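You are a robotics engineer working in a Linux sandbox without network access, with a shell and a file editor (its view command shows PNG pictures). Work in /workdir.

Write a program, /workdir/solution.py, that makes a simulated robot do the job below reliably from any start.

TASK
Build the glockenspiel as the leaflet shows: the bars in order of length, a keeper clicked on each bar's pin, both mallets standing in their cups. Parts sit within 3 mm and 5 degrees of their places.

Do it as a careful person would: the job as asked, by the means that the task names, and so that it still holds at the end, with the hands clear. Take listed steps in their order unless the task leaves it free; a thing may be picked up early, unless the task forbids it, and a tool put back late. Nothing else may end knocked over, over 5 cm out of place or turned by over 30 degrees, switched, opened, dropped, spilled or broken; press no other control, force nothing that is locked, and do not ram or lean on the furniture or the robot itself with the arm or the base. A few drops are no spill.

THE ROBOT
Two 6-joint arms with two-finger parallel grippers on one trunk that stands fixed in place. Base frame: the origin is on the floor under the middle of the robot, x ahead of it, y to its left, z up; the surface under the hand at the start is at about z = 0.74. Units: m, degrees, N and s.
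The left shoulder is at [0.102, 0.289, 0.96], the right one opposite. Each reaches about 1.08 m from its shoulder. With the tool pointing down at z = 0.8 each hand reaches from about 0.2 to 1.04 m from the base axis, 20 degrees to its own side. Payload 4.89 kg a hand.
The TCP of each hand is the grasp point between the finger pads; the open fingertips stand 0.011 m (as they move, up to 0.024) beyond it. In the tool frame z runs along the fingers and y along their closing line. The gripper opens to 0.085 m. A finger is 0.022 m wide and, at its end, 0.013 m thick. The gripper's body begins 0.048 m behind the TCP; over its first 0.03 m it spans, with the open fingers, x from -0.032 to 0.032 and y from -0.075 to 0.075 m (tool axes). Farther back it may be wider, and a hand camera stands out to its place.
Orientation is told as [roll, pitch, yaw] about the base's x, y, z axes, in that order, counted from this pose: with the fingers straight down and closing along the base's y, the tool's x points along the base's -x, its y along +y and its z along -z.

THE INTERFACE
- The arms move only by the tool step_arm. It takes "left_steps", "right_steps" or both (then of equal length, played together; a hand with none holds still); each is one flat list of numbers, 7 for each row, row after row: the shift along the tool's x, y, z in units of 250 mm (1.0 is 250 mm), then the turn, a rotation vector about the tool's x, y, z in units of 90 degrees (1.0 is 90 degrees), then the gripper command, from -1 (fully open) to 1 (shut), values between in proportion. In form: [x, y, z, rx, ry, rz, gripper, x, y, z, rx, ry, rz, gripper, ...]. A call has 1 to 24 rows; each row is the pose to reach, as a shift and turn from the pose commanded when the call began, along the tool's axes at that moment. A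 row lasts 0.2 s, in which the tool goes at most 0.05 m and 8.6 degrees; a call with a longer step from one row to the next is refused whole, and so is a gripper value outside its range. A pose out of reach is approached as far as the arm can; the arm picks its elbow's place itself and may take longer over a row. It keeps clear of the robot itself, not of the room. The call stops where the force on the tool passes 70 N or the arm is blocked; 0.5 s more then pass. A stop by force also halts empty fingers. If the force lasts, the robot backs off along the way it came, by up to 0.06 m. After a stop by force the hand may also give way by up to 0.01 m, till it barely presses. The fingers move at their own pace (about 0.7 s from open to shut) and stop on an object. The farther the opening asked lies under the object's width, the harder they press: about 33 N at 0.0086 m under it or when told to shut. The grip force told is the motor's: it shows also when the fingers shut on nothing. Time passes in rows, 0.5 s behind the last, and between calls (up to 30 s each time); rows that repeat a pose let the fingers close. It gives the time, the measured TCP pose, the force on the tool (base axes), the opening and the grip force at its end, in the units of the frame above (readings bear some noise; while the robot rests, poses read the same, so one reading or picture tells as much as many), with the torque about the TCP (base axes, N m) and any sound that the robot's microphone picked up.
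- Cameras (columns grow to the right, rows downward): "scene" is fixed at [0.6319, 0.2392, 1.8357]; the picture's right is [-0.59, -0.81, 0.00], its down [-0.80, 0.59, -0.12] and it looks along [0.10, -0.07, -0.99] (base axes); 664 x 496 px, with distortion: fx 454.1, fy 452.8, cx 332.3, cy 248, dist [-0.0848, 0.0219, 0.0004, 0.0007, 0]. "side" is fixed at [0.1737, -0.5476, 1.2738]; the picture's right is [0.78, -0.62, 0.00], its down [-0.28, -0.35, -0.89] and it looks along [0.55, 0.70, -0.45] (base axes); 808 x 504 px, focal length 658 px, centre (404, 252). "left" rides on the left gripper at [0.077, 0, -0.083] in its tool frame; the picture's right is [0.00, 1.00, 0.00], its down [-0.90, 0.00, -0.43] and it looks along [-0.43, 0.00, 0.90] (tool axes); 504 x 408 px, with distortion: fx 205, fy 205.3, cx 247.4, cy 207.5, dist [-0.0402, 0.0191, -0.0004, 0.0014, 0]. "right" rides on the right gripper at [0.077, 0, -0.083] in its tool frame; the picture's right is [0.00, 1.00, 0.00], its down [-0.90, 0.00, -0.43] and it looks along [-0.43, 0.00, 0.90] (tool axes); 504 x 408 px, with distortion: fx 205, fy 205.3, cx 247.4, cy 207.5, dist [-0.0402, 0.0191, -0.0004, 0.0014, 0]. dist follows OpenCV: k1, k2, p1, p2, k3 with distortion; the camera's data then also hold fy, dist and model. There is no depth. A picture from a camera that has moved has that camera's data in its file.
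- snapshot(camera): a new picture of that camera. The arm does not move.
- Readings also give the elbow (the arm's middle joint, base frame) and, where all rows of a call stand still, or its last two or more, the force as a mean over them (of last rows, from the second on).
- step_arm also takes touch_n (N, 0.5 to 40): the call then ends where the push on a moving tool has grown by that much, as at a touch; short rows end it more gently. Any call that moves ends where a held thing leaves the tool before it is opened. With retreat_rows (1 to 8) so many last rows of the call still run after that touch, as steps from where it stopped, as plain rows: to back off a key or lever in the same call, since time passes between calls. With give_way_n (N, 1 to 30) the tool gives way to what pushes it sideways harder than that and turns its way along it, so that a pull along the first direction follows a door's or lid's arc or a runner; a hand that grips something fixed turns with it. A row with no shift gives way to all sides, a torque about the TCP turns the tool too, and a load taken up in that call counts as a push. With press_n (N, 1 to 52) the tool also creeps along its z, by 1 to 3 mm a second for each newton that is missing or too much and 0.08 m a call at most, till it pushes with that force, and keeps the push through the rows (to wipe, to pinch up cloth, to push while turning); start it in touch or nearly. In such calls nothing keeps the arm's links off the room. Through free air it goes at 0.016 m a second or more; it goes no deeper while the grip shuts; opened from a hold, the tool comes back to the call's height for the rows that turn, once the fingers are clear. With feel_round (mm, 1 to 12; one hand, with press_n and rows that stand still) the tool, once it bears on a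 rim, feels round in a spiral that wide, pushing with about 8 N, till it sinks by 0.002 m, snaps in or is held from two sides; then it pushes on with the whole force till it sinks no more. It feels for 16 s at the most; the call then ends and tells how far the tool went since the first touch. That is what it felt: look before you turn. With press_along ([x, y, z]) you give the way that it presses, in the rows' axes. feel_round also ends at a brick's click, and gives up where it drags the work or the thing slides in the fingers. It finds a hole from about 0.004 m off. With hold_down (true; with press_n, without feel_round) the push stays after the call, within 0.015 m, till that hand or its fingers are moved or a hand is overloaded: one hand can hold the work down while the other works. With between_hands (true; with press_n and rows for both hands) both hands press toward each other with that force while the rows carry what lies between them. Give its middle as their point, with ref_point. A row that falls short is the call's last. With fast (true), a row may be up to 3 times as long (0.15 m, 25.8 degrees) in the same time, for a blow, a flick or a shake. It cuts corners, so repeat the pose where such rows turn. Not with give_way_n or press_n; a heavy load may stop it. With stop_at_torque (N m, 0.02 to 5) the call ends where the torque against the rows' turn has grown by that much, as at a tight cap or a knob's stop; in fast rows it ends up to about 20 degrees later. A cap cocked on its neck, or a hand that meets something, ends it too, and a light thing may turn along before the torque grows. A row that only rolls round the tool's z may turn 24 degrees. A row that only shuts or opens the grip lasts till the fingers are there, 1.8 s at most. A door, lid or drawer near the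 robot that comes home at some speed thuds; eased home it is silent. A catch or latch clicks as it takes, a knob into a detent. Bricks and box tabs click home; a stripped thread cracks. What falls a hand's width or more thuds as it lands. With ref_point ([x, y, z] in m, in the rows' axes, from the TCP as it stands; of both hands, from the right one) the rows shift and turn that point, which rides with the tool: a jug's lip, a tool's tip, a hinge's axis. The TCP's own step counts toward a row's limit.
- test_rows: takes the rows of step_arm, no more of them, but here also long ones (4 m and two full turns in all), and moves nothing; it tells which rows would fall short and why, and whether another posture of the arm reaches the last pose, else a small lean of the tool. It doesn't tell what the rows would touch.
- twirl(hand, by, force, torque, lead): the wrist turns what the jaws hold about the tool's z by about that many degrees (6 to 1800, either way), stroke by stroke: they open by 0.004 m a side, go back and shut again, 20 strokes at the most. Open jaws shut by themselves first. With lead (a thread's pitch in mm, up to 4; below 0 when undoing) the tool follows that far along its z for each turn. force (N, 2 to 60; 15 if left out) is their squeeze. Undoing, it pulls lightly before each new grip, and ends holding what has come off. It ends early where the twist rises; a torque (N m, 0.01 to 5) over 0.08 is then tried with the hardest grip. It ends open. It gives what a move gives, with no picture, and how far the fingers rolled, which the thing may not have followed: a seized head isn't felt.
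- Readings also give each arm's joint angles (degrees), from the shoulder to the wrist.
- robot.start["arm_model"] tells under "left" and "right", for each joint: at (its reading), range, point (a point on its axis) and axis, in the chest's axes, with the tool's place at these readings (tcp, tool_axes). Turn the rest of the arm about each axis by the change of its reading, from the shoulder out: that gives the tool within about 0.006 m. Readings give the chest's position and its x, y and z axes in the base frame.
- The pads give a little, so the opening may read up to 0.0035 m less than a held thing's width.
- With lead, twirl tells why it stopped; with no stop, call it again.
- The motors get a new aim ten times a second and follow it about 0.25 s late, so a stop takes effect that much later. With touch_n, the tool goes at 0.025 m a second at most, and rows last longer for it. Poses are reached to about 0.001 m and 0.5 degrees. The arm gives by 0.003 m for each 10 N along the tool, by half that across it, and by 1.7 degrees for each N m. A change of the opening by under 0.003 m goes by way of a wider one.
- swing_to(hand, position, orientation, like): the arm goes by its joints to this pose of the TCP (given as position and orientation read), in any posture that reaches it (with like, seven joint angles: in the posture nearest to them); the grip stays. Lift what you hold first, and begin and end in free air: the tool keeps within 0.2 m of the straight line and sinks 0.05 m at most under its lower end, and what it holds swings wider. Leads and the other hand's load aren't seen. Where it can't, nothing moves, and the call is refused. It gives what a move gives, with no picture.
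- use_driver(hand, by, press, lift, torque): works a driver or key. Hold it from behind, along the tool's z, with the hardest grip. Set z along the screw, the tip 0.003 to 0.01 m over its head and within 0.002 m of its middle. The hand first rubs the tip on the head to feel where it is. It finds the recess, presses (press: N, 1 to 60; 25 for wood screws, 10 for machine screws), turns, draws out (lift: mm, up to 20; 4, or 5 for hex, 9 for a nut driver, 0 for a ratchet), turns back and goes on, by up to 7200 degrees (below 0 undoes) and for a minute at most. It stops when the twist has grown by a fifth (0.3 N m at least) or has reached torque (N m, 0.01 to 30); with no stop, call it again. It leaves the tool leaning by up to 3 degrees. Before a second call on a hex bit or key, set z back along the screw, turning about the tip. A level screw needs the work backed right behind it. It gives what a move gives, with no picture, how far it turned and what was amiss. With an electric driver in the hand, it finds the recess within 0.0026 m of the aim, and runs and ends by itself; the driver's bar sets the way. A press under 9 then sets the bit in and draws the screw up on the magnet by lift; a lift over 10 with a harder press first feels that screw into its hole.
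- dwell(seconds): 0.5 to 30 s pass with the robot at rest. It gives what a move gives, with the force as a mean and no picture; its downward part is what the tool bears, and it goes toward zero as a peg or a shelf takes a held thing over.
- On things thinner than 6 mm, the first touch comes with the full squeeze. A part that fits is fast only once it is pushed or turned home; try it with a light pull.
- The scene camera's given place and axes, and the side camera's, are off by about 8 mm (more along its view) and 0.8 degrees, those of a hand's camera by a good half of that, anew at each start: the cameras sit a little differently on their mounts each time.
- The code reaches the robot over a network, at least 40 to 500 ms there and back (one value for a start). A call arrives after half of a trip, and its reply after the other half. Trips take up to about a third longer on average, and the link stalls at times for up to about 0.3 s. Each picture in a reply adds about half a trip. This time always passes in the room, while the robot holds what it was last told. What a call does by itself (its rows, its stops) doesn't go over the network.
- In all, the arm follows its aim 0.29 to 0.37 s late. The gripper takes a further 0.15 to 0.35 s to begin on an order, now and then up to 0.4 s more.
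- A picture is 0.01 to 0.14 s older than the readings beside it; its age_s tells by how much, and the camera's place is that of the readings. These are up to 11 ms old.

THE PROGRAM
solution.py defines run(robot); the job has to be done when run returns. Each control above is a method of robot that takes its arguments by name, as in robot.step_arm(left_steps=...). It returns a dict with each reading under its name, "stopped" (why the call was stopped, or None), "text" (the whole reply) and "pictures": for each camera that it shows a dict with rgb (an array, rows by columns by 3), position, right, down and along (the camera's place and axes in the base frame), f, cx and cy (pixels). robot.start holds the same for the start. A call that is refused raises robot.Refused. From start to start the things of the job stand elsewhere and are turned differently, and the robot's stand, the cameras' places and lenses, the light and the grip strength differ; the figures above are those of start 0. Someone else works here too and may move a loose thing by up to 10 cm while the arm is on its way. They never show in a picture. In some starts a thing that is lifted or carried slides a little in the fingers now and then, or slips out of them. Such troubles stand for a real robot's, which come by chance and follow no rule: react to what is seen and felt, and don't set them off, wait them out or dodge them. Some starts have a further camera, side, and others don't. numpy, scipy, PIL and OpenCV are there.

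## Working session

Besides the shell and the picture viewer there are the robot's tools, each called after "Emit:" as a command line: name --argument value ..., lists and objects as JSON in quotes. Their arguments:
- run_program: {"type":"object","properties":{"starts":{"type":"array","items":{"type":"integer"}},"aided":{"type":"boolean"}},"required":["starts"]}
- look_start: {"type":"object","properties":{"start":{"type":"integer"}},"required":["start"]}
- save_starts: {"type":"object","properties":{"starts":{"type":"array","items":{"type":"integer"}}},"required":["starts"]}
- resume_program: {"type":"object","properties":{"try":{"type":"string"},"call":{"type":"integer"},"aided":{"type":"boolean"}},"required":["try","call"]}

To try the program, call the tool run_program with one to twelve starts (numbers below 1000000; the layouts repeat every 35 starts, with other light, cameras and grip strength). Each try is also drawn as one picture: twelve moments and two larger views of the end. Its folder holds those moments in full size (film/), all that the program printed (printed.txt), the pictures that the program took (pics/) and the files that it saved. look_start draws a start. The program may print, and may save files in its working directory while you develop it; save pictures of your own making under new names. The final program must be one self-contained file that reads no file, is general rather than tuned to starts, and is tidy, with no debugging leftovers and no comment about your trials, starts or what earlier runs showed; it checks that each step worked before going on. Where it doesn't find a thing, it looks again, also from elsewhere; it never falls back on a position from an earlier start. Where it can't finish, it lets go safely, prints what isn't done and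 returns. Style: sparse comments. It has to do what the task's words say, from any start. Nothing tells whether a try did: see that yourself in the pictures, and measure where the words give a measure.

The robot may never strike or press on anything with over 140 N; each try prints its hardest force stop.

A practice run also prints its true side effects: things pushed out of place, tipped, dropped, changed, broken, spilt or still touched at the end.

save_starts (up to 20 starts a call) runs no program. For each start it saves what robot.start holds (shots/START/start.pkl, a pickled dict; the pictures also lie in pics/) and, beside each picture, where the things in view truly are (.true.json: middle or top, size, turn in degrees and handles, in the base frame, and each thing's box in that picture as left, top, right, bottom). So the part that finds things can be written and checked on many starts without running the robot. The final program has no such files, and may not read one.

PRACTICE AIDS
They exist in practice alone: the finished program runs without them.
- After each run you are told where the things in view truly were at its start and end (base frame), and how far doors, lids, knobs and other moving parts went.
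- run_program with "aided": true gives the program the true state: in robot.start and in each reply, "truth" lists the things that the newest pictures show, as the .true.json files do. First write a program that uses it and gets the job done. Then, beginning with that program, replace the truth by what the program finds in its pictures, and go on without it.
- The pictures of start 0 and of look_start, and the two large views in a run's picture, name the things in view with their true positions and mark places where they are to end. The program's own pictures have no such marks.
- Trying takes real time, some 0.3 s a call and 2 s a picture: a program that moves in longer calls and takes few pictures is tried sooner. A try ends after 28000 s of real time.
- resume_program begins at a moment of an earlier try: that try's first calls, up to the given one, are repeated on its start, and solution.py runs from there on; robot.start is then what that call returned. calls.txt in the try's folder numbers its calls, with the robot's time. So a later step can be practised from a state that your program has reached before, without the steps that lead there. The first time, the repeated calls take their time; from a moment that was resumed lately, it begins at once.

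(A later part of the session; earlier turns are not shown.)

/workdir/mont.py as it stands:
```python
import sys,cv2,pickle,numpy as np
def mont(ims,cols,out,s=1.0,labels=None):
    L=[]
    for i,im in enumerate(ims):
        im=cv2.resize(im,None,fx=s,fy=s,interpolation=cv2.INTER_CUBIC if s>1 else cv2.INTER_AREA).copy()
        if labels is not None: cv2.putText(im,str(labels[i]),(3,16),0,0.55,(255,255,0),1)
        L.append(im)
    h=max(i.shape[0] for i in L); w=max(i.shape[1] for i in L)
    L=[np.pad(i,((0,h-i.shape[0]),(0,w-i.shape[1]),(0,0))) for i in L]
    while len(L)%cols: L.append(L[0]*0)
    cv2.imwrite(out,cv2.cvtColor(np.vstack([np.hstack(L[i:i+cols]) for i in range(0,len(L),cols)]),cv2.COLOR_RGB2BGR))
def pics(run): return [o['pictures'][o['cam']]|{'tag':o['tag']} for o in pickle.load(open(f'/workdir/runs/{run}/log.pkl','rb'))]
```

View /workdir/my/m.png

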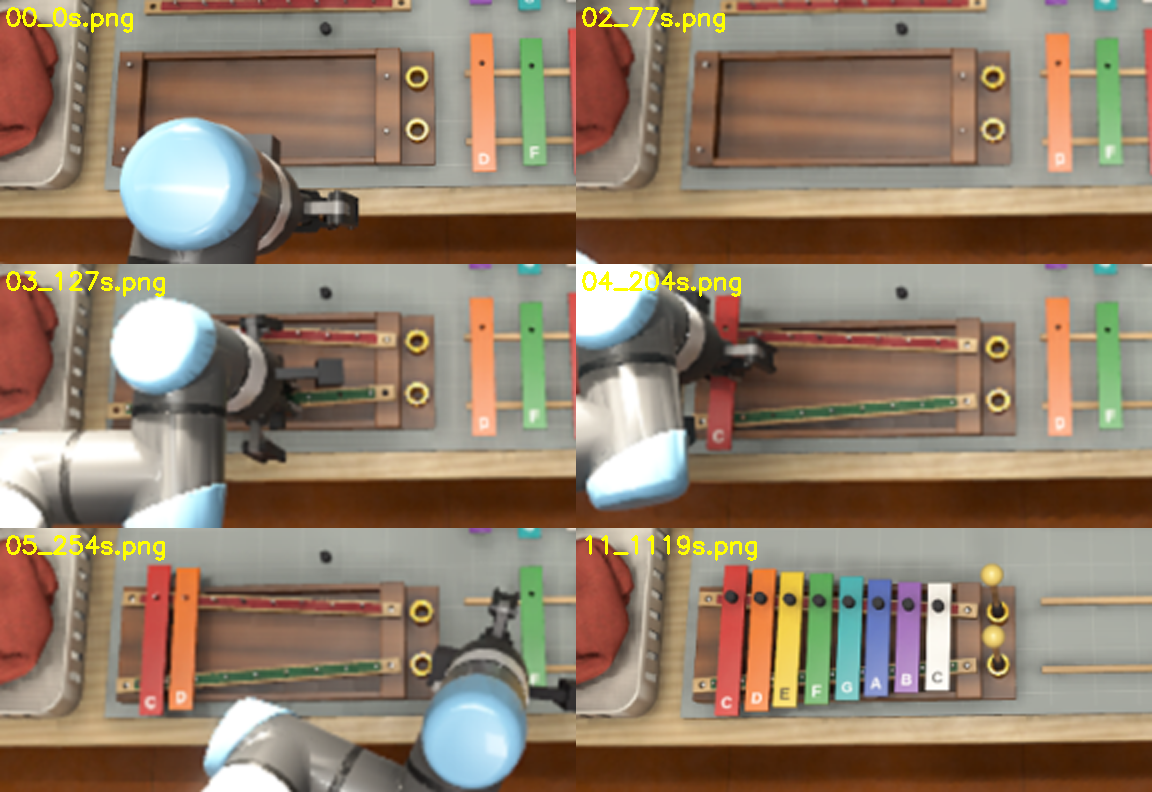

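Emit:
run_program --starts '[1031,1032,1033,1034,1035,1036,1037,1038,1039,1040,1041,1042]'

```text
start 1031: the program ran to its end; ended at 737 s after 389 calls; force stops 0; side effects: none; picture: runs/042_start1031/film.png
truly, at the start (base frame, m): glockenspiel frame middle [0.668, 0.192, 0.772], turned -88.0 degrees; red felt rail middle [0.78, 0.175, 0.767], turned -90.0 degrees; green felt rail middle [0.833, 0.175, 0.762], turned -90.0 degrees; red note bar middle [0.66, -0.179, 0.764], turned -90.0 degrees; orange note bar middle [0.66, -0.065, 0.764], turned -90.0 degrees; yellow note bar middle [0.66, -0.236, 0.764], turned -90.0 degrees; green note bar middle [0.66, -0.122, 0.764], turned -90.0 degrees; teal note bar middle [0.838, -0.122, 0.764], turned -90.0 degrees; blue note bar middle [0.838, -0.236, 0.764], turned -90.0 degrees; purple note bar middle [0.838, -0.065, 0.764], turned -90.0 degrees; white note bar middle [0.838, -0.179, 0.764], turned -90.0 degrees; mallet middle [0.741, -0.297, 0.767], turned -90.0 degrees; mallet middle [0.741, -0.347, 0.767], turned -90.0 degrees; bar keeper middle [0.875, 0.118, 0.758], turned 175.0 degrees; bar keeper middle [0.78, 0.355, 0.758], turned 140.0 degrees; bar keeper middle [0.927, 0.35, 0.746], turned -89.0 degrees
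truly, at the end (base frame, m): glockenspiel frame middle [0.668, 0.192, 0.772], turned -88.0 degrees; red felt rail middle [0.707, 0.212, 0.797], turned -91.0 degrees; green felt rail middle [0.627, 0.209, 0.792], turned -84.0 degrees; red note bar middle [0.663, 0.326, 0.799], turned -89.0 degrees; orange note bar middle [0.664, 0.293, 0.799], turned -88.0 degrees; yellow note bar middle [0.665, 0.26, 0.799], turned -89.0 degrees; green note bar middle [0.667, 0.227, 0.799], turned -88.0 degrees; teal note bar middle [0.667, 0.194, 0.799], turned -89.0 degrees; blue note bar middle [0.668, 0.162, 0.799], turned -89.0 degrees; purple note bar middle [0.67, 0.129, 0.799], turned -89.0 degrees; white note bar middle [0.672, 0.095, 0.799], turned -88.0 degrees; mallet middle [0.704, 0.031, 0.862], turned -62.0 degrees; mallet middle [0.645, 0.029, 0.862], turned -64.0 degrees; bar keeper middle [0.709, 0.328, 0.81], turned -96.0 degrees; bar keeper middle [0.707, 0.195, 0.81], turned -172.0 degrees; bar keeper middle [0.705, 0.096, 0.81], turned -169.0 degrees
The glockenspiel is built.

start 1032: the program ran to its end; ended at 708 s after 404 calls; force stops 0; side effects: none; picture: runs/042_start1032/film.png
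truly, at the start (base frame, m): glockenspiel frame middle [0.655, 0.171, 0.772], turned -90.0 degrees; red felt rail middle [0.78, 0.175, 0.767], turned -90.0 degrees; green felt rail middle [0.829, 0.195, 0.762], turned -96.0 degrees; red note bar middle [0.66, -0.179, 0.764], turned -90.0 degrees; orange note bar middle [0.66, -0.065, 0.764], turned -90.0 degrees; yellow note bar middle [0.66, -0.236, 0.764], turned -90.0 degrees; green note bar middle [0.66, -0.122, 0.764], turned -90.0 degrees; teal note bar middle [0.838, -0.122, 0.764], turned -90.0 degrees; blue note bar middle [0.838, -0.236, 0.764], turned -90.0 degrees; purple note bar middle [0.838, -0.065, 0.764], turned -90.0 degrees; white note bar middle [0.838, -0.179, 0.764], turned -90.0 degrees; mallet middle [0.741, -0.297, 0.767], turned -90.0 degrees; mallet middle [0.741, -0.347, 0.767], turned -90.0 degrees; bar keeper middle [0.938, 0.376, 0.746], turned 36.0 degrees; bar keeper middle [0.922, 0.231, 0.746], turned -158.0 degrees; bar keeper middle [0.743, 0.058, 0.758], turned -29.0 degrees
truly, at the end (base frame, m): glockenspiel frame middle [0.655, 0.171, 0.772], turned -90.0 degrees; red felt rail middle [0.695, 0.19, 0.797], turned -94.0 degrees; green felt rail middle [0.615, 0.19, 0.792], turned -87.0 degrees; red note bar middle [0.655, 0.305, 0.799], turned -89.0 degrees; orange note bar middle [0.654, 0.274, 0.799], turned -90.0 degrees; yellow note bar middle [0.655, 0.24, 0.799], turned -90.0 degrees; green note bar middle [0.655, 0.207, 0.799], turned -90.0 degrees; teal note bar middle [0.654, 0.174, 0.799], turned -90.0 degrees; blue note bar middle [0.655, 0.141, 0.799], turned -90.0 degrees; purple note bar middle [0.654, 0.109, 0.799], turned -90.0 degrees; white note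 bar middle [0.656, 0.075, 0.799], turned -90.0 degrees; mallet middle [0.685, 0.008, 0.862], turned -64.0 degrees; mallet middle [0.625, 0.009, 0.862], turned -63.0 degrees; bar keeper middle [0.69, 0.108, 0.81], turned 36.0 degrees; bar keeper middle [0.694, 0.174, 0.81], turned -69.0 degrees; bar keeper middle [0.7, 0.273, 0.81], turned 58.0 degrees
Setback: the green rail is not where it was.
The glockenspiel is built.

start 1033: the program ran to its end; ended at 1020 s after 478 calls; force stops 0; side effects: none; picture: runs/042_start1033/film.png
truly, at the start (base frame, m): glockenspiel frame middle [0.642, 0.248, 0.772], turned -90.0 degrees; red felt rail middle [0.78, 0.225, 0.767], turned -90.0 degrees; green felt rail middle [0.833, 0.225, 0.762], turned -90.0 degrees; red note bar middle [0.66, -0.129, 0.764], turned -90.0 degrees; orange note bar middle [0.66, -0.015, 0.764], turned -90.0 degrees; yellow note bar middle [0.66, -0.186, 0.764], turned -90.0 degrees; green note bar middle [0.66, -0.072, 0.764], turned -90.0 degrees; teal note bar middle [0.838, -0.072, 0.764], turned -90.0 degrees; blue note bar middle [0.838, -0.186, 0.764], turned -90.0 degrees; purple note bar middle [0.838, -0.015, 0.764], turned -90.0 degrees; white note bar middle [0.838, -0.129, 0.764], turned -90.0 degrees; mallet middle [0.741, -0.247, 0.767], turned -90.0 degrees; mallet middle [0.741, -0.297, 0.767], turned -90.0 degrees; bar keeper middle [0.959, 0.355, 0.746], turned -89.0 degrees; bar keeper middle [0.929, 0.347, 0.746], turned -90.0 degrees; bar keeper middle [0.731, 0.132, 0.758], turned 170.0 degrees
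truly, at the end (base frame, m): glockenspiel frame middle [0.642, 0.248, 0.772], turned -90.0 degrees; red felt rail middle [0.682, 0.267, 0.797], turned -93.0 degrees; green felt rail middle [0.601, 0.267, 0.792], turned -86.0 degrees; red note bar middle [0.642, 0.382, 0.799], turned -90.0 degrees; orange note bar middle [0.641, 0.349, 0.799], turned -90.0 degrees; yellow note bar middle [0.642, 0.317, 0.799], turned -90.0 degrees; green note bar middle [0.641, 0.283, 0.799], turned -90.0 degrees; teal note bar middle [0.641, 0.25, 0.799], turned -90.0 degrees; blue note bar middle [0.643, 0.217, 0.799], turned -90.0 degrees; purple note bar middle [0.643, 0.185, 0.799], turned -90.0 degrees; white note bar middle [0.642, 0.152, 0.799], turned -90.0 degrees; mallet middle [0.613, 0.086, 0.862], turned -39.0 degrees; mallet middle [0.673, 0.086, 0.862], turned -64.0 degrees; bar keeper middle [0.678, 0.184, 0.81], turned 1.0 degrees; bar keeper middle [0.68, 0.217, 0.81], turned 99.0 degrees; bar keeper middle [0.686, 0.349, 0.81], turned -100.0 degrees
Setback: the fingers missed the keeper.
Setback: the keeper slipped out.
Setback: the fingers met something at the keeper.
The glockenspiel is built.

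start 1034: the program ran to its end; ended at 659 s after 366 calls; force stops 0; side effects: none; picture: runs/042_start1034/film.png
truly, at the start (base frame, m): glockenspiel frame middle [0.655, 0.271, 0.772], turned -90.0 degrees; red felt rail middle [0.78, 0.275, 0.767], turned -90.0 degrees; green felt rail middle [0.823, 0.254, 0.762], turned 87.0 degrees; red note bar middle [0.66, -0.079, 0.764], turned -90.0 degrees; orange note bar middle [0.66, 0.035, 0.764], turned -90.0 degrees; yellow note bar middle [0.66, -0.136, 0.764], turned -90.0 degrees; green note bar middle [0.66, -0.022, 0.764], turned -90.0 degrees; teal note bar middle [0.838, -0.022, 0.764], turned -90.0 degrees; blue note bar middle [0.838, -0.136, 0.764], turned -90.0 degrees; purple note bar middle [0.838, 0.035, 0.764], turned -90.0 degrees; white note bar middle [0.838, -0.079, 0.764], turned -90.0 degrees; mallet middle [0.741, -0.197, 0.767], turned -90.0 degrees; mallet middle [0.741, -0.247, 0.767], turned -90.0 degrees; bar keeper middle [0.947, 0.378, 0.746], turned -66.0 degrees; bar keeper middle [0.935, 0.148, 0.746], turned 176.0 degrees; bar keeper middle [0.922, 0.18, 0.746], turned 97.0 degrees
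truly, at the end (base frame, m): glockenspiel frame middle [0.655, 0.271, 0.772], turned -90.0 degrees; red felt rail middle [0.695, 0.29, 0.797], turned -93.0 degrees; green felt rail middle [0.615, 0.29, 0.792], turned 93.0 degrees; red note bar middle [0.656, 0.405, 0.799], turned -90.0 degrees; orange note bar middle [0.655, 0.372, 0.799], turned -90.0 degrees; yellow note bar middle [0.655, 0.339, 0.799], turned -90.0 degrees; green note bar middle [0.655, 0.306, 0.799], turned -90.0 degrees; teal note bar middle [0.656, 0.273, 0.799], turned -90.0 degrees; blue note bar middle [0.655, 0.24, 0.799], turned -90.0 degrees; purple note bar middle [0.655, 0.207, 0.799], turned -90.0 degrees; white note bar middle [0.656, 0.175, 0.799], turned -90.0 degrees; mallet middle [0.684, 0.109, 0.862], turned -65.0 degrees; mallet middle [0.624, 0.109, 0.862], turned -41.0 degrees; bar keeper middle [0.688, 0.174, 0.81], turned 24.0 degrees; bar keeper middle [0.692, 0.24, 0.81], turned -95.0 degrees; bar keeper middle [0.694, 0.273, 0.81], turned -172.0 degrees
The glockenspiel is built.

start 1035: the program ran to its end; ended at 939 s after 463 calls; force stops 0; side effects: none; picture: runs/042_start1035/film.png
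truly, at the start (base frame, m): glockenspiel frame middle [0.655, 0.271, 0.772], turned -90.0 degrees; red felt rail middle [0.78, 0.275, 0.767], turned -90.0 degrees; green felt rail middle [0.833, 0.275, 0.762], turned -90.0 degrees; red note bar middle [0.66, -0.079, 0.764], turned -90.0 degrees; orange note bar middle [0.66, 0.035, 0.764], turned -90.0 degrees; yellow note bar middle [0.66, -0.136, 0.764], turned -90.0 degrees; green note bar middle [0.66, -0.022, 0.764], turned -90.0 degrees; teal note bar middle [0.838, -0.022, 0.764], turned -90.0 degrees; blue note bar middle [0.838, -0.136, 0.764], turned -90.0 degrees; purple note bar middle [0.838, 0.035, 0.764], turned -90.0 degrees; white note bar middle [0.838, -0.079, 0.764], turned -90.0 degrees; mallet middle [0.741, -0.197, 0.767], turned -90.0 degrees; mallet middle [0.741, -0.247, 0.767], turned -90.0 degrees; bar keeper middle [0.957, 0.411, 0.746], turned 45.0 degrees; bar keeper middle [0.912, 0.463, 0.758], turned 159.0 degrees; bar keeper middle [0.936, 0.258, 0.746], turned -35.0 degrees
truly, at the end (base frame, m): glockenspiel frame middle [0.655, 0.271, 0.772], turned -90.0 degrees; red felt rail middle [0.695, 0.289, 0.797], turned -94.0 degrees; green felt rail middle [0.615, 0.289, 0.792], turned -87.0 degrees; red note bar middle [0.656, 0.405, 0.799], turned -90.0 degrees; orange note bar middle [0.656, 0.371, 0.799], turned -89.0 degrees; yellow note bar middle [0.656, 0.339, 0.799], turned -90.0 degrees; green note bar middle [0.656, 0.305, 0.799], turned -90.0 degrees; teal note bar middle [0.656, 0.273, 0.799], turned -90.0 degrees; blue note bar middle [0.656, 0.24, 0.799], turned -91.0 degrees; purple note bar middle [0.656, 0.207, 0.799], turned -90.0 degrees; white note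 bar middle [0.656, 0.174, 0.799], turned -90.0 degrees; mallet middle [0.685, 0.109, 0.862], turned -65.0 degrees; mallet middle [0.625, 0.108, 0.862], turned -41.0 degrees; bar keeper middle [0.692, 0.24, 0.81], turned 134.0 degrees; bar keeper middle [0.688, 0.174, 0.81], turned -36.0 degrees; bar keeper middle [0.698, 0.339, 0.81], turned -24.0 degrees
Setback: a keeper did not click.
The glockenspiel is built.

start 1036: the program ran to its end; ended at 750 s after 385 calls; force stops 0; side effects: none; picture: runs/042_start1036/film.png
truly, at the start (base frame, m): glockenspiel frame middle [0.655, 0.371, 0.772], turned -90.0 degrees; red felt rail middle [0.78, 0.375, 0.767], turned -90.0 degrees; green felt rail middle [0.852, 0.338, 0.762], turned -89.0 degrees; red note bar middle [0.66, 0.021, 0.764], turned -90.0 degrees; orange note bar middle [0.66, 0.135, 0.764], turned -90.0 degrees; yellow note bar middle [0.66, -0.036, 0.764], turned -90.0 degrees; green note bar middle [0.66, 0.078, 0.764], turned -90.0 degrees; teal note bar middle [0.838, 0.078, 0.764], turned -90.0 degrees; blue note bar middle [0.838, -0.036, 0.764], turned -90.0 degrees; purple note bar middle [0.838, 0.135, 0.764], turned -90.0 degrees; white note bar middle [0.838, 0.021, 0.764], turned -90.0 degrees; mallet middle [0.741, -0.097, 0.767], turned -90.0 degrees; mallet middle [0.741, -0.147, 0.767], turned -90.0 degrees; bar keeper middle [0.987, 0.492, 0.746], turned -125.0 degrees; bar keeper middle [0.928, 0.564, 0.746], turned -155.0 degrees; bar keeper middle [0.912, 0.185, 0.758], turned -48.0 degrees
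truly, at the end (base frame, m): glockenspiel frame middle [0.655, 0.371, 0.772], turned -90.0 degrees; red felt rail middle [0.695, 0.39, 0.797], turned -94.0 degrees; green felt rail middle [0.616, 0.389, 0.792], turned -87.0 degrees; red note bar middle [0.655, 0.505, 0.799], turned -90.0 degrees; orange note bar middle [0.656, 0.473, 0.799], turned -90.0 degrees; yellow note bar middle [0.655, 0.439, 0.799], turned -90.0 degrees; green note bar middle [0.655, 0.406, 0.799], turned -90.0 degrees; teal note bar middle [0.656, 0.372, 0.799], turned -89.0 degrees; blue note bar middle [0.655, 0.341, 0.799], turned -90.0 degrees; purple note bar middle [0.655, 0.307, 0.799], turned -89.0 degrees; white note bar middle [0.655, 0.274, 0.799], turned -89.0 degrees; mallet middle [0.685, 0.208, 0.862], turned -65.0 degrees; mallet middle [0.625, 0.209, 0.862], turned -42.0 degrees; bar keeper middle [0.692, 0.34, 0.81], turned -35.0 degrees; bar keeper middle [0.688, 0.274, 0.81], turned -65.0 degrees; bar keeper middle [0.702, 0.505, 0.81], turned 41.0 degrees
Setback: the green rail is not where it was.
The glockenspiel is built.

start 1037: the program ran to its end; ended at 809 s after 402 calls; force stops 0; side effects: none; picture: runs/042_start1037/film.png
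truly, at the start (base frame, m): glockenspiel frame middle [0.655, 0.271, 0.772], turned -90.0 degrees; red felt rail middle [0.78, 0.275, 0.767], turned -90.0 degrees; green felt rail middle [0.833, 0.275, 0.762], turned -90.0 degrees; red note bar middle [0.66, -0.079, 0.764], turned -90.0 degrees; orange note bar middle [0.66, 0.035, 0.764], turned -90.0 degrees; yellow note bar middle [0.66, -0.136, 0.764], turned -90.0 degrees; green note bar middle [0.66, -0.022, 0.764], turned -90.0 degrees; teal note bar middle [0.838, -0.022, 0.764], turned -90.0 degrees; blue note bar middle [0.838, -0.136, 0.764], turned -90.0 degrees; purple note bar middle [0.838, 0.035, 0.764], turned -90.0 degrees; white note bar middle [0.838, -0.079, 0.764], turned -90.0 degrees; mallet middle [0.741, -0.197, 0.767], turned -90.0 degrees; mallet middle [0.741, -0.247, 0.767], turned -90.0 degrees; bar keeper middle [0.979, 0.397, 0.746], turned -116.0 degrees; bar keeper middle [0.987, 0.435, 0.746], turned 174.0 degrees; bar keeper middle [0.879, 0.391, 0.758], turned -69.0 degrees
truly, at the end (base frame, m): glockenspiel frame middle [0.655, 0.271, 0.772], turned -90.0 degrees; red felt rail middle [0.695, 0.289, 0.797], turned -93.0 degrees; green felt rail middle [0.615, 0.29, 0.792], turned -87.0 degrees; red note bar middle [0.656, 0.405, 0.799], turned -90.0 degrees; orange note bar middle [0.656, 0.372, 0.799], turned -91.0 degrees; yellow note bar middle [0.656, 0.339, 0.799], turned -91.0 degrees; green note bar middle [0.654, 0.306, 0.799], turned -91.0 degrees; teal note bar middle [0.655, 0.272, 0.799], turned -90.0 degrees; blue note bar middle [0.655, 0.24, 0.799], turned -91.0 degrees; purple note bar middle [0.655, 0.208, 0.799], turned -91.0 degrees; white note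 bar middle [0.654, 0.173, 0.799], turned -91.0 degrees; mallet middle [0.685, 0.108, 0.862], turned -65.0 degrees; mallet middle [0.625, 0.109, 0.862], turned -39.0 degrees; bar keeper middle [0.692, 0.24, 0.81], turned -26.0 degrees; bar keeper middle [0.688, 0.174, 0.81], turned -142.0 degrees; bar keeper middle [0.694, 0.273, 0.81], turned 21.0 degrees
The glockenspiel is built.

start 1038: the program ran to its end; ended at 906 s after 461 calls; force stops 0; side effects: none; picture: runs/042_start1038/film.png
truly, at the start (base frame, m): glockenspiel frame middle [0.655, 0.271, 0.772], turned -90.0 degrees; red felt rail middle [0.78, 0.275, 0.767], turned -90.0 degrees; green felt rail middle [0.833, 0.275, 0.762], turned -90.0 degrees; red note bar middle [0.66, -0.079, 0.764], turned -90.0 degrees; orange note bar middle [0.66, 0.035, 0.764], turned -90.0 degrees; yellow note bar middle [0.66, -0.136, 0.764], turned -90.0 degrees; green note bar middle [0.66, -0.022, 0.764], turned -90.0 degrees; teal note bar middle [0.838, -0.022, 0.764], turned -90.0 degrees; blue note bar middle [0.838, -0.136, 0.764], turned -90.0 degrees; purple note bar middle [0.838, 0.035, 0.764], turned -90.0 degrees; white note bar middle [0.838, -0.079, 0.764], turned -90.0 degrees; mallet middle [0.741, -0.197, 0.767], turned -90.0 degrees; mallet middle [0.741, -0.247, 0.767], turned -90.0 degrees; bar keeper middle [0.826, 0.467, 0.758], turned 168.0 degrees; bar keeper middle [0.744, 0.389, 0.758], turned 118.0 degrees; bar keeper middle [0.929, 0.158, 0.746], turned 3.0 degrees
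truly, at the end (base frame, m): glockenspiel frame middle [0.655, 0.271, 0.772], turned -90.0 degrees; red felt rail middle [0.694, 0.289, 0.797], turned -93.0 degrees; green felt rail middle [0.615, 0.29, 0.792], turned -86.0 degrees; red note bar middle [0.655, 0.406, 0.799], turned -90.0 degrees; orange note bar middle [0.655, 0.372, 0.799], turned -90.0 degrees; yellow note bar middle [0.655, 0.339, 0.799], turned -90.0 degrees; green note bar middle [0.654, 0.307, 0.799], turned -91.0 degrees; teal note bar middle [0.655, 0.274, 0.799], turned -90.0 degrees; blue note bar middle [0.655, 0.239, 0.799], turned -91.0 degrees; purple note bar middle [0.654, 0.207, 0.799], turned -90.0 degrees; white note bar middle [0.653, 0.174, 0.799], turned -90.0 degrees; mallet middle [0.685, 0.109, 0.862], turned -65.0 degrees; mallet middle [0.625, 0.109, 0.862], turned -61.0 degrees; bar keeper middle [0.691, 0.24, 0.81], turned -25.0 degrees; bar keeper middle [0.693, 0.273, 0.81], turned -152.0 degrees; bar keeper middle [0.697, 0.339, 0.81], turned 93.0 degrees
Setback: the orange bar slipped out.
Setback: the yellow bar slipped out.
The glockenspiel is built.

start 1039: the program ran to its end; ended at 823 s after 437 calls; force stops 0; side effects: none; picture: runs/042_start1039/film.png
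truly, at the start (base frame, m): glockenspiel frame middle [0.705, 0.271, 0.772], turned -90.0 degrees; red felt rail middle [0.836, 0.326, 0.767], turned -84.0 degrees; green felt rail middle [0.883, 0.275, 0.762], turned -90.0 degrees; red note bar middle [0.71, -0.079, 0.764], turned -90.0 degrees; orange note bar middle [0.71, 0.035, 0.764], turned -90.0 degrees; yellow note bar middle [0.71, -0.136, 0.764], turned -90.0 degrees; green note bar middle [0.71, -0.022, 0.764], turned -90.0 degrees; teal note bar middle [0.888, -0.022, 0.764], turned -90.0 degrees; blue note bar middle [0.888, -0.136, 0.764], turned -90.0 degrees; purple note bar middle [0.888, 0.035, 0.764], turned -90.0 degrees; white note bar middle [0.888, -0.079, 0.764], turned -90.0 degrees; mallet middle [0.791, -0.197, 0.767], turned -90.0 degrees; mallet middle [0.791, -0.247, 0.767], turned -90.0 degrees; bar keeper middle [1.002, 0.322, 0.746], turned 105.0 degrees; bar keeper middle [0.958, 0.264, 0.758], turned -69.0 degrees; bar keeper middle [0.917, 0.086, 0.758], turned -11.0 degrees
truly, at the end (base frame, m): glockenspiel frame middle [0.705, 0.271, 0.772], turned -90.0 degrees; red felt rail middle [0.745, 0.29, 0.797], turned -93.0 degrees; green felt rail middle [0.666, 0.29, 0.792], turned -87.0 degrees; red note bar middle [0.704, 0.406, 0.799], turned -90.0 degrees; orange note bar middle [0.704, 0.373, 0.799], turned -89.0 degrees; yellow note bar middle [0.704, 0.34, 0.799], turned -90.0 degrees; green note bar middle [0.704, 0.307, 0.799], turned -90.0 degrees; teal note bar middle [0.704, 0.274, 0.799], turned -89.0 degrees; blue note bar middle [0.704, 0.241, 0.799], turned -90.0 degrees; purple note bar middle [0.704, 0.208, 0.799], turned -89.0 degrees; white note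 bar middle [0.704, 0.175, 0.799], turned -89.0 degrees; mallet middle [0.735, 0.109, 0.862], turned -40.0 degrees; mallet middle [0.675, 0.108, 0.862], turned -40.0 degrees; bar keeper middle [0.74, 0.208, 0.81], turned -112.0 degrees; bar keeper middle [0.746, 0.307, 0.81], turned -2.0 degrees; bar keeper middle [0.748, 0.34, 0.81], turned 79.0 degrees
Setback: a keeper did not click.
Setback: the keeper slipped out.
The glockenspiel is built.

start 1040: the program ran to its end; ended at 771 s after 401 calls; force stops 0; side effects: none; picture: runs/042_start1040/film.png
truly, at the start (base frame, m): glockenspiel frame middle [0.655, 0.271, 0.772], turned -90.0 degrees; red felt rail middle [0.78, 0.275, 0.767], turned -90.0 degrees; green felt rail middle [0.833, 0.275, 0.762], turned -90.0 degrees; red note bar middle [0.66, -0.079, 0.764], turned -90.0 degrees; orange note bar middle [0.66, 0.035, 0.764], turned -90.0 degrees; yellow note bar middle [0.66, -0.136, 0.764], turned -90.0 degrees; green note bar middle [0.66, -0.022, 0.764], turned -90.0 degrees; teal note bar middle [0.838, -0.022, 0.764], turned -90.0 degrees; blue note bar middle [0.838, -0.136, 0.764], turned -90.0 degrees; purple note bar middle [0.838, 0.035, 0.764], turned -90.0 degrees; white note bar middle [0.838, -0.079, 0.764], turned -90.0 degrees; mallet middle [0.741, -0.197, 0.767], turned -90.0 degrees; mallet middle [0.741, -0.247, 0.767], turned -90.0 degrees; bar keeper middle [0.905, 0.125, 0.758], turned -9.0 degrees; bar keeper middle [0.93, 0.424, 0.746], turned -118.0 degrees; bar keeper middle [0.967, 0.351, 0.746], turned 130.0 degrees
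truly, at the end (base frame, m): glockenspiel frame middle [0.655, 0.271, 0.772], turned -90.0 degrees; red felt rail middle [0.695, 0.29, 0.797], turned -93.0 degrees; green felt rail middle [0.616, 0.289, 0.792], turned -87.0 degrees; red note bar middle [0.656, 0.406, 0.799], turned -90.0 degrees; orange note bar middle [0.654, 0.372, 0.799], turned -89.0 degrees; yellow note bar middle [0.655, 0.34, 0.799], turned -89.0 degrees; green note bar middle [0.654, 0.307, 0.799], turned -89.0 degrees; teal note bar middle [0.656, 0.273, 0.799], turned -89.0 degrees; blue note bar middle [0.654, 0.24, 0.799], turned -89.0 degrees; purple note bar middle [0.654, 0.208, 0.799], turned -89.0 degrees; white note bar middle [0.654, 0.175, 0.799], turned -89.0 degrees; mallet middle [0.685, 0.109, 0.862], turned -64.0 degrees; mallet middle [0.625, 0.108, 0.862], turned -65.0 degrees; bar keeper middle [0.7, 0.373, 0.81], turned 80.0 degrees; bar keeper middle [0.69, 0.208, 0.81], turned -43.0 degrees; bar keeper middle [0.692, 0.241, 0.81], turned -142.0 degrees
Setback: the keeper is not where it was.
The glockenspiel is built.

start 1041: the program ran to its end; ended at 698 s after 403 calls; force stops 0; side effects: none; picture: runs/042_start1041/film.png
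truly, at the start (base frame, m): glockenspiel frame middle [0.655, 0.221, 0.772], turned -90.0 degrees; red felt rail middle [0.78, 0.225, 0.767], turned -90.0 degrees; green felt rail middle [0.842, 0.274, 0.762], turned -93.0 degrees; red note bar middle [0.66, -0.129, 0.764], turned -90.0 degrees; orange note bar middle [0.66, -0.015, 0.764], turned -90.0 degrees; yellow note bar middle [0.66, -0.186, 0.764], turned -90.0 degrees; green note bar middle [0.66, -0.072, 0.764], turned -90.0 degrees; teal note bar middle [0.838, -0.072, 0.764], turned -90.0 degrees; blue note bar middle [0.838, -0.186, 0.764], turned -90.0 degrees; purple note bar middle [0.838, -0.015, 0.764], turned -90.0 degrees; white note bar middle [0.838, -0.129, 0.764], turned -90.0 degrees; mallet middle [0.741, -0.247, 0.767], turned -90.0 degrees; mallet middle [0.741, -0.297, 0.767], turned -90.0 degrees; bar keeper middle [0.93, 0.181, 0.746], turned 10.0 degrees; bar keeper middle [0.925, 0.36, 0.746], turned 82.0 degrees; bar keeper middle [0.751, 0.274, 0.758], turned 180.0 degrees
truly, at the end (base frame, m): glockenspiel frame middle [0.655, 0.221, 0.772], turned -90.0 degrees; red felt rail middle [0.695, 0.239, 0.797], turned -94.0 degrees; green felt rail middle [0.615, 0.24, 0.792], turned -87.0 degrees; red note bar middle [0.656, 0.355, 0.799], turned -91.0 degrees; orange note bar middle [0.656, 0.322, 0.799], turned -90.0 degrees; yellow note bar middle [0.656, 0.289, 0.799], turned -91.0 degrees; green note bar middle [0.654, 0.255, 0.799], turned -91.0 degrees; teal note bar middle [0.656, 0.224, 0.799], turned -91.0 degrees; blue note bar middle [0.655, 0.19, 0.799], turned -91.0 degrees; purple note bar middle [0.655, 0.158, 0.799], turned -91.0 degrees; white note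 bar middle [0.654, 0.125, 0.799], turned -91.0 degrees; mallet middle [0.625, 0.059, 0.862], turned -40.0 degrees; mallet middle [0.684, 0.059, 0.862], turned -67.0 degrees; bar keeper middle [0.696, 0.255, 0.81], turned 100.0 degrees; bar keeper middle [0.692, 0.189, 0.81], turned 37.0 degrees; bar keeper middle [0.7, 0.321, 0.81], turned -90.0 degrees
The glockenspiel is built.

start 1042: the program ran to its end; ended at 866 s after 399 calls; force stops 0; side effects: none; picture: runs/042_start1042/film.png
truly, at the start (base frame, m): glockenspiel frame middle [0.655, 0.271, 0.772], turned -90.0 degrees; red felt rail middle [0.78, 0.275, 0.767], turned -90.0 degrees; green felt rail middle [0.833, 0.275, 0.762], turned -90.0 degrees; red note bar middle [0.66, -0.079, 0.764], turned -90.0 degrees; orange note bar middle [0.66, 0.035, 0.764], turned -90.0 degrees; yellow note bar middle [0.66, -0.136, 0.764], turned -90.0 degrees; green note bar middle [0.66, -0.022, 0.764], turned -90.0 degrees; teal note bar middle [0.838, -0.022, 0.764], turned -90.0 degrees; blue note bar middle [0.838, -0.136, 0.764], turned -90.0 degrees; purple note bar middle [0.838, 0.035, 0.764], turned -90.0 degrees; white note bar middle [0.838, -0.079, 0.764], turned -90.0 degrees; mallet middle [0.741, -0.197, 0.767], turned -90.0 degrees; mallet middle [0.741, -0.247, 0.767], turned -90.0 degrees; bar keeper middle [0.959, 0.344, 0.748], turned -95.0 degrees; bar keeper middle [0.748, 0.273, 0.758], turned -167.0 degrees; bar keeper middle [0.752, 0.445, 0.758], turned 84.0 degrees
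truly, at the end (base frame, m): glockenspiel frame middle [0.655, 0.271, 0.772], turned -90.0 degrees; red felt rail middle [0.694, 0.289, 0.797], turned -93.0 degrees; green felt rail middle [0.615, 0.289, 0.792], turned -86.0 degrees; red note bar middle [0.655, 0.405, 0.799], turned -90.0 degrees; orange note bar middle [0.655, 0.373, 0.799], turned -90.0 degrees; yellow note bar middle [0.654, 0.339, 0.799], turned -90.0 degrees; green note bar middle [0.654, 0.306, 0.799], turned -90.0 degrees; teal note bar middle [0.653, 0.273, 0.799], turned -90.0 degrees; blue note bar middle [0.654, 0.24, 0.799], turned -90.0 degrees; purple note bar middle [0.654, 0.207, 0.799], turned -90.0 degrees; white note bar middle [0.655, 0.175, 0.799], turned -90.0 degrees; mallet middle [0.625, 0.109, 0.862], turned -66.0 degrees; mallet middle [0.685, 0.109, 0.862], turned -64.0 degrees; bar keeper middle [0.691, 0.24, 0.81], turned 78.0 degrees; bar keeper middle [0.699, 0.372, 0.81], turned -77.0 degrees; bar keeper middle [0.689, 0.207, 0.81], turned 145.0 degrees
The glockenspiel is built.
```

```bash
cd /workdir; python3 - <<'EOF'
import cv2,glob,numpy as np
from mont import mont
ims=[]
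P=lambda r,s: sorted(glob.glob(f'runs/{r}_start{s}/pics/*.png'),key=lambda f:int(f.split('/')[-1].split('_')[0]))
for s in range(1031,1043):
    im=cv2.imread(P('042',s)[-2])[...,::-1][70:300,40:460].copy(); cv2.putText(im,str(s),(5,25),0,0.8,(255,255,0),2); ims.append(im)
mont(ims,3,'my/m.png',1)
ims=[]
for r,s in (('041',1019),('042',1034),('042',1037)):
    for f in P(r,s)[25:28]:
        im=cv2.imread(f)[...,::-1][60:330].copy(); cv2.putText(im,f'{s} '+f.split('/')[-1],(5,25),0,0.6,(255,255,0),2); ims.append(im)
mont(ims,3,'my/m2.png',1)
EOF
cmp solution.py final_a.py && echo same; grep -n "#" solution.py | grep -v -- "-----"; grep -nE "open\(|pickle|truth|print\(|^import|^from|sleep" solution.py; cat runs/04[012]_*/printed.txt | sort | uniq -c | sort -rn; grep -l slipped runs/04[012]_*/printed.txt | wc -l; grep -l "not click" runs/04[012]_*/printed.txt | wc -l;  grep -lE "missed|met something" runs/04[012]_*/printed.txt | wc -l; grep -l "not where" runs/04[012]_*/printed.txt | wc -l
```

```text
same
232:        # The commanded pose is not told; in free air the readings scatter about it.
249:# Hue, its tolerance, range of saturation, range of brightness; all relative to the grey mat.
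326:            if colour == "white":  # told from grey by its surroundings, which share its light
585:NARROW, WIDE = (3, 2, 1.5), (6, 3, 2, 1.5)  # how far edges are sought, in pixels, round by round
686:        # Two spots on a long thing tell its direction.
702:CAMERA = np.array([77, 0, -83]) * MM  # in the tool's frame
733:PIN_TOP, BAR_TOP, KEEPER_SEAT = {"red": 29, "green": 21}, 19.5, 28.0  # above the rails' undersides
745:        self.looks = [(pattern, Pose())]  # each pattern, with the part's pose in its frame
1394:        self.rolls = rolls  # cost and roll of each way to lay the part down again
1395:        self.axial = axial  # the hand comes along its fingers, not from above
1439:    shorts = [(1.3, 0), (2.8, 12)] if bar or rail else [(-2, 0), (-0.5, 5), (1, 12)]  # fingers ride up a round shaft
1562:        self.failed = []  # tool poses at which a grip went wrong
1664:    PATIENCE = 2700.0  # seconds
2013:        # The fingers are too thick for the gaps, so they stop above the other bars.
2:import collections
3:import itertools
5:import cv2
6:import numpy as np
7:from scipy.spatial.transform import Rotation
2199:                print(f"Setback: {trouble}.")
2209:                print(f"Setback: {trouble}.")
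2217:        print(f"Giving up: {trouble}.")
2220:    print("Not done: " + "; ".join(left) + "." if left else "The glockenspiel is built.")
     34 The glockenspiel is built.
      7 Setback: a keeper did not click.
      4 Setback: the green rail is not where it was.
      3 Setback: the yellow bar slipped out.
      3 Setback: the keeper slipped out.
      2 Setback: the orange bar slipped out.
      2 Setback: the keeper is not where it was.
      2 Setback: the fingers missed the keeper.
      1 Setback: the teal bar slipped out.
      1 Setback: the red rail is not where it was.
      1 Setback: the red bar slipped out.
      1 Setback: the green rail slipped out.
      1 Setback: the green bar slipped out.
      1 Setback: the fingers met something at the keeper.
8
5
2
7
```

View /workdir/my/m.png

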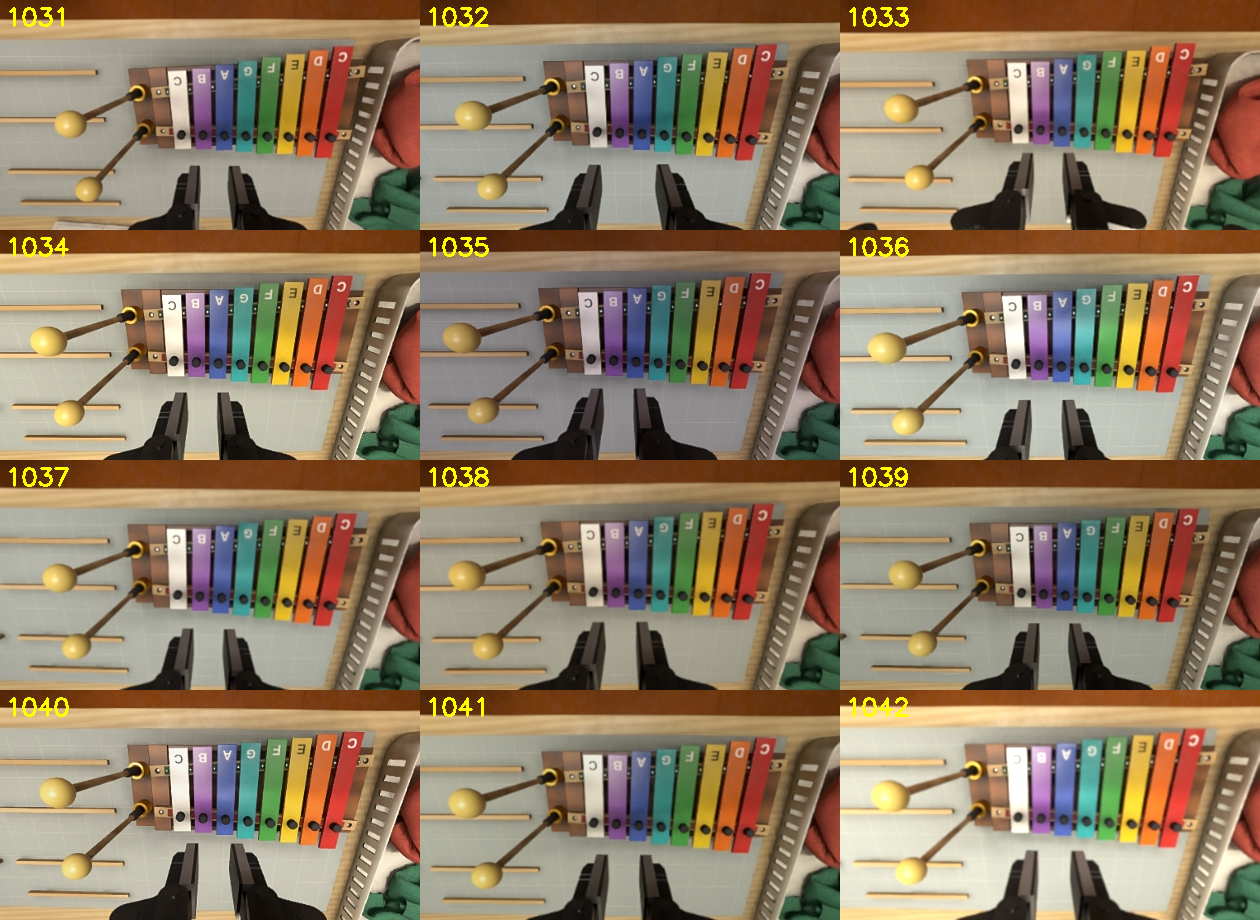

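View /workdir/my/m2.png

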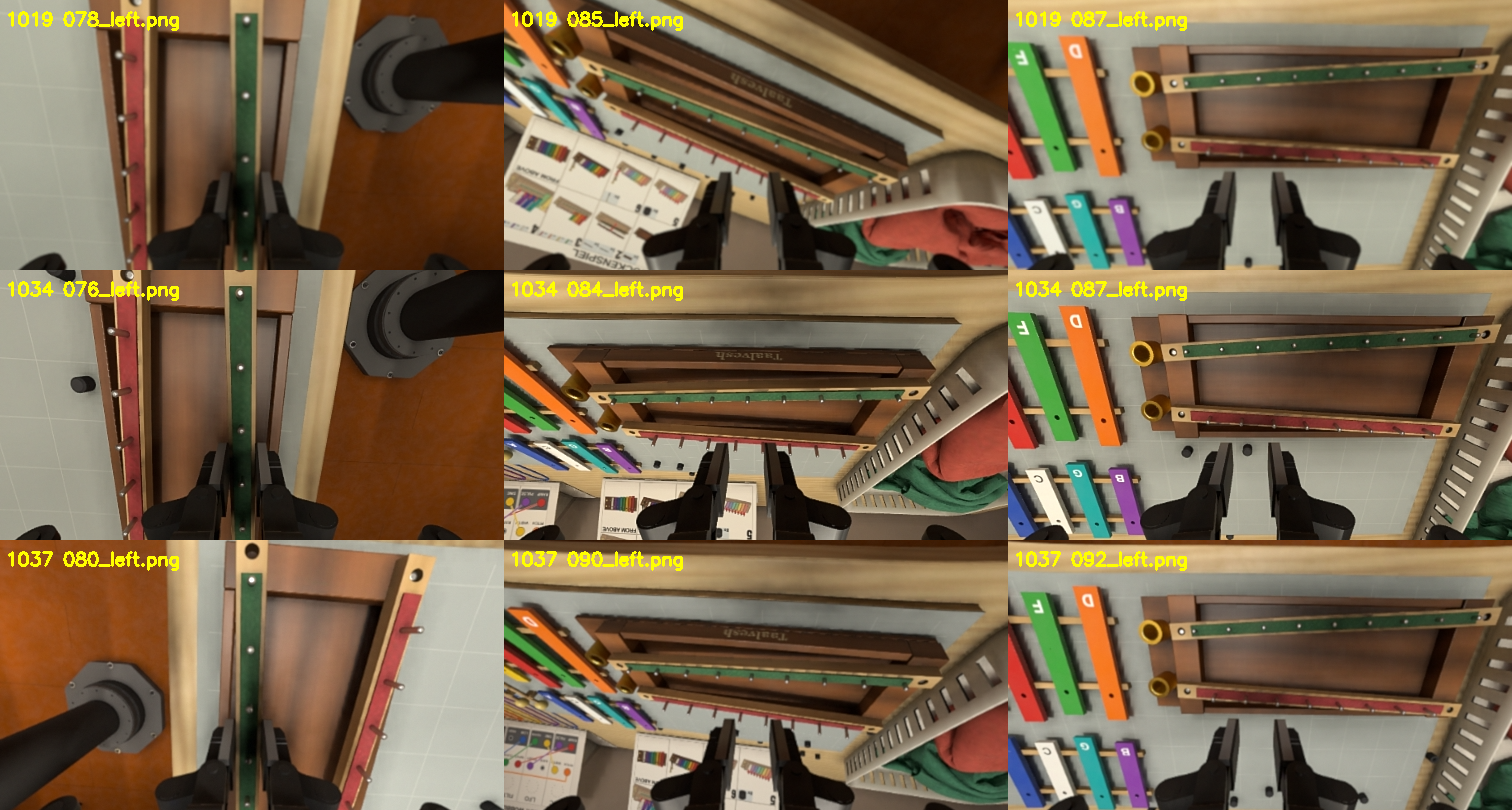

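```bash
cd /workdir && cmp solution.py final_a.py && echo identical && python3 -m py_compile solution.py && wc -l solution.py && grep -nE "open\(|pickle|json|truth|imwrite|imread|np\.load|np\.save" solution.py; ls -l solution.py final_a.py
```

```text
identical
2220 solution.py
-rw-r--r-- 1 agent agent 114270 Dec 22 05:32 final_a.py
-rw-r--r-- 1 agent agent 114270 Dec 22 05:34 solution.py
```

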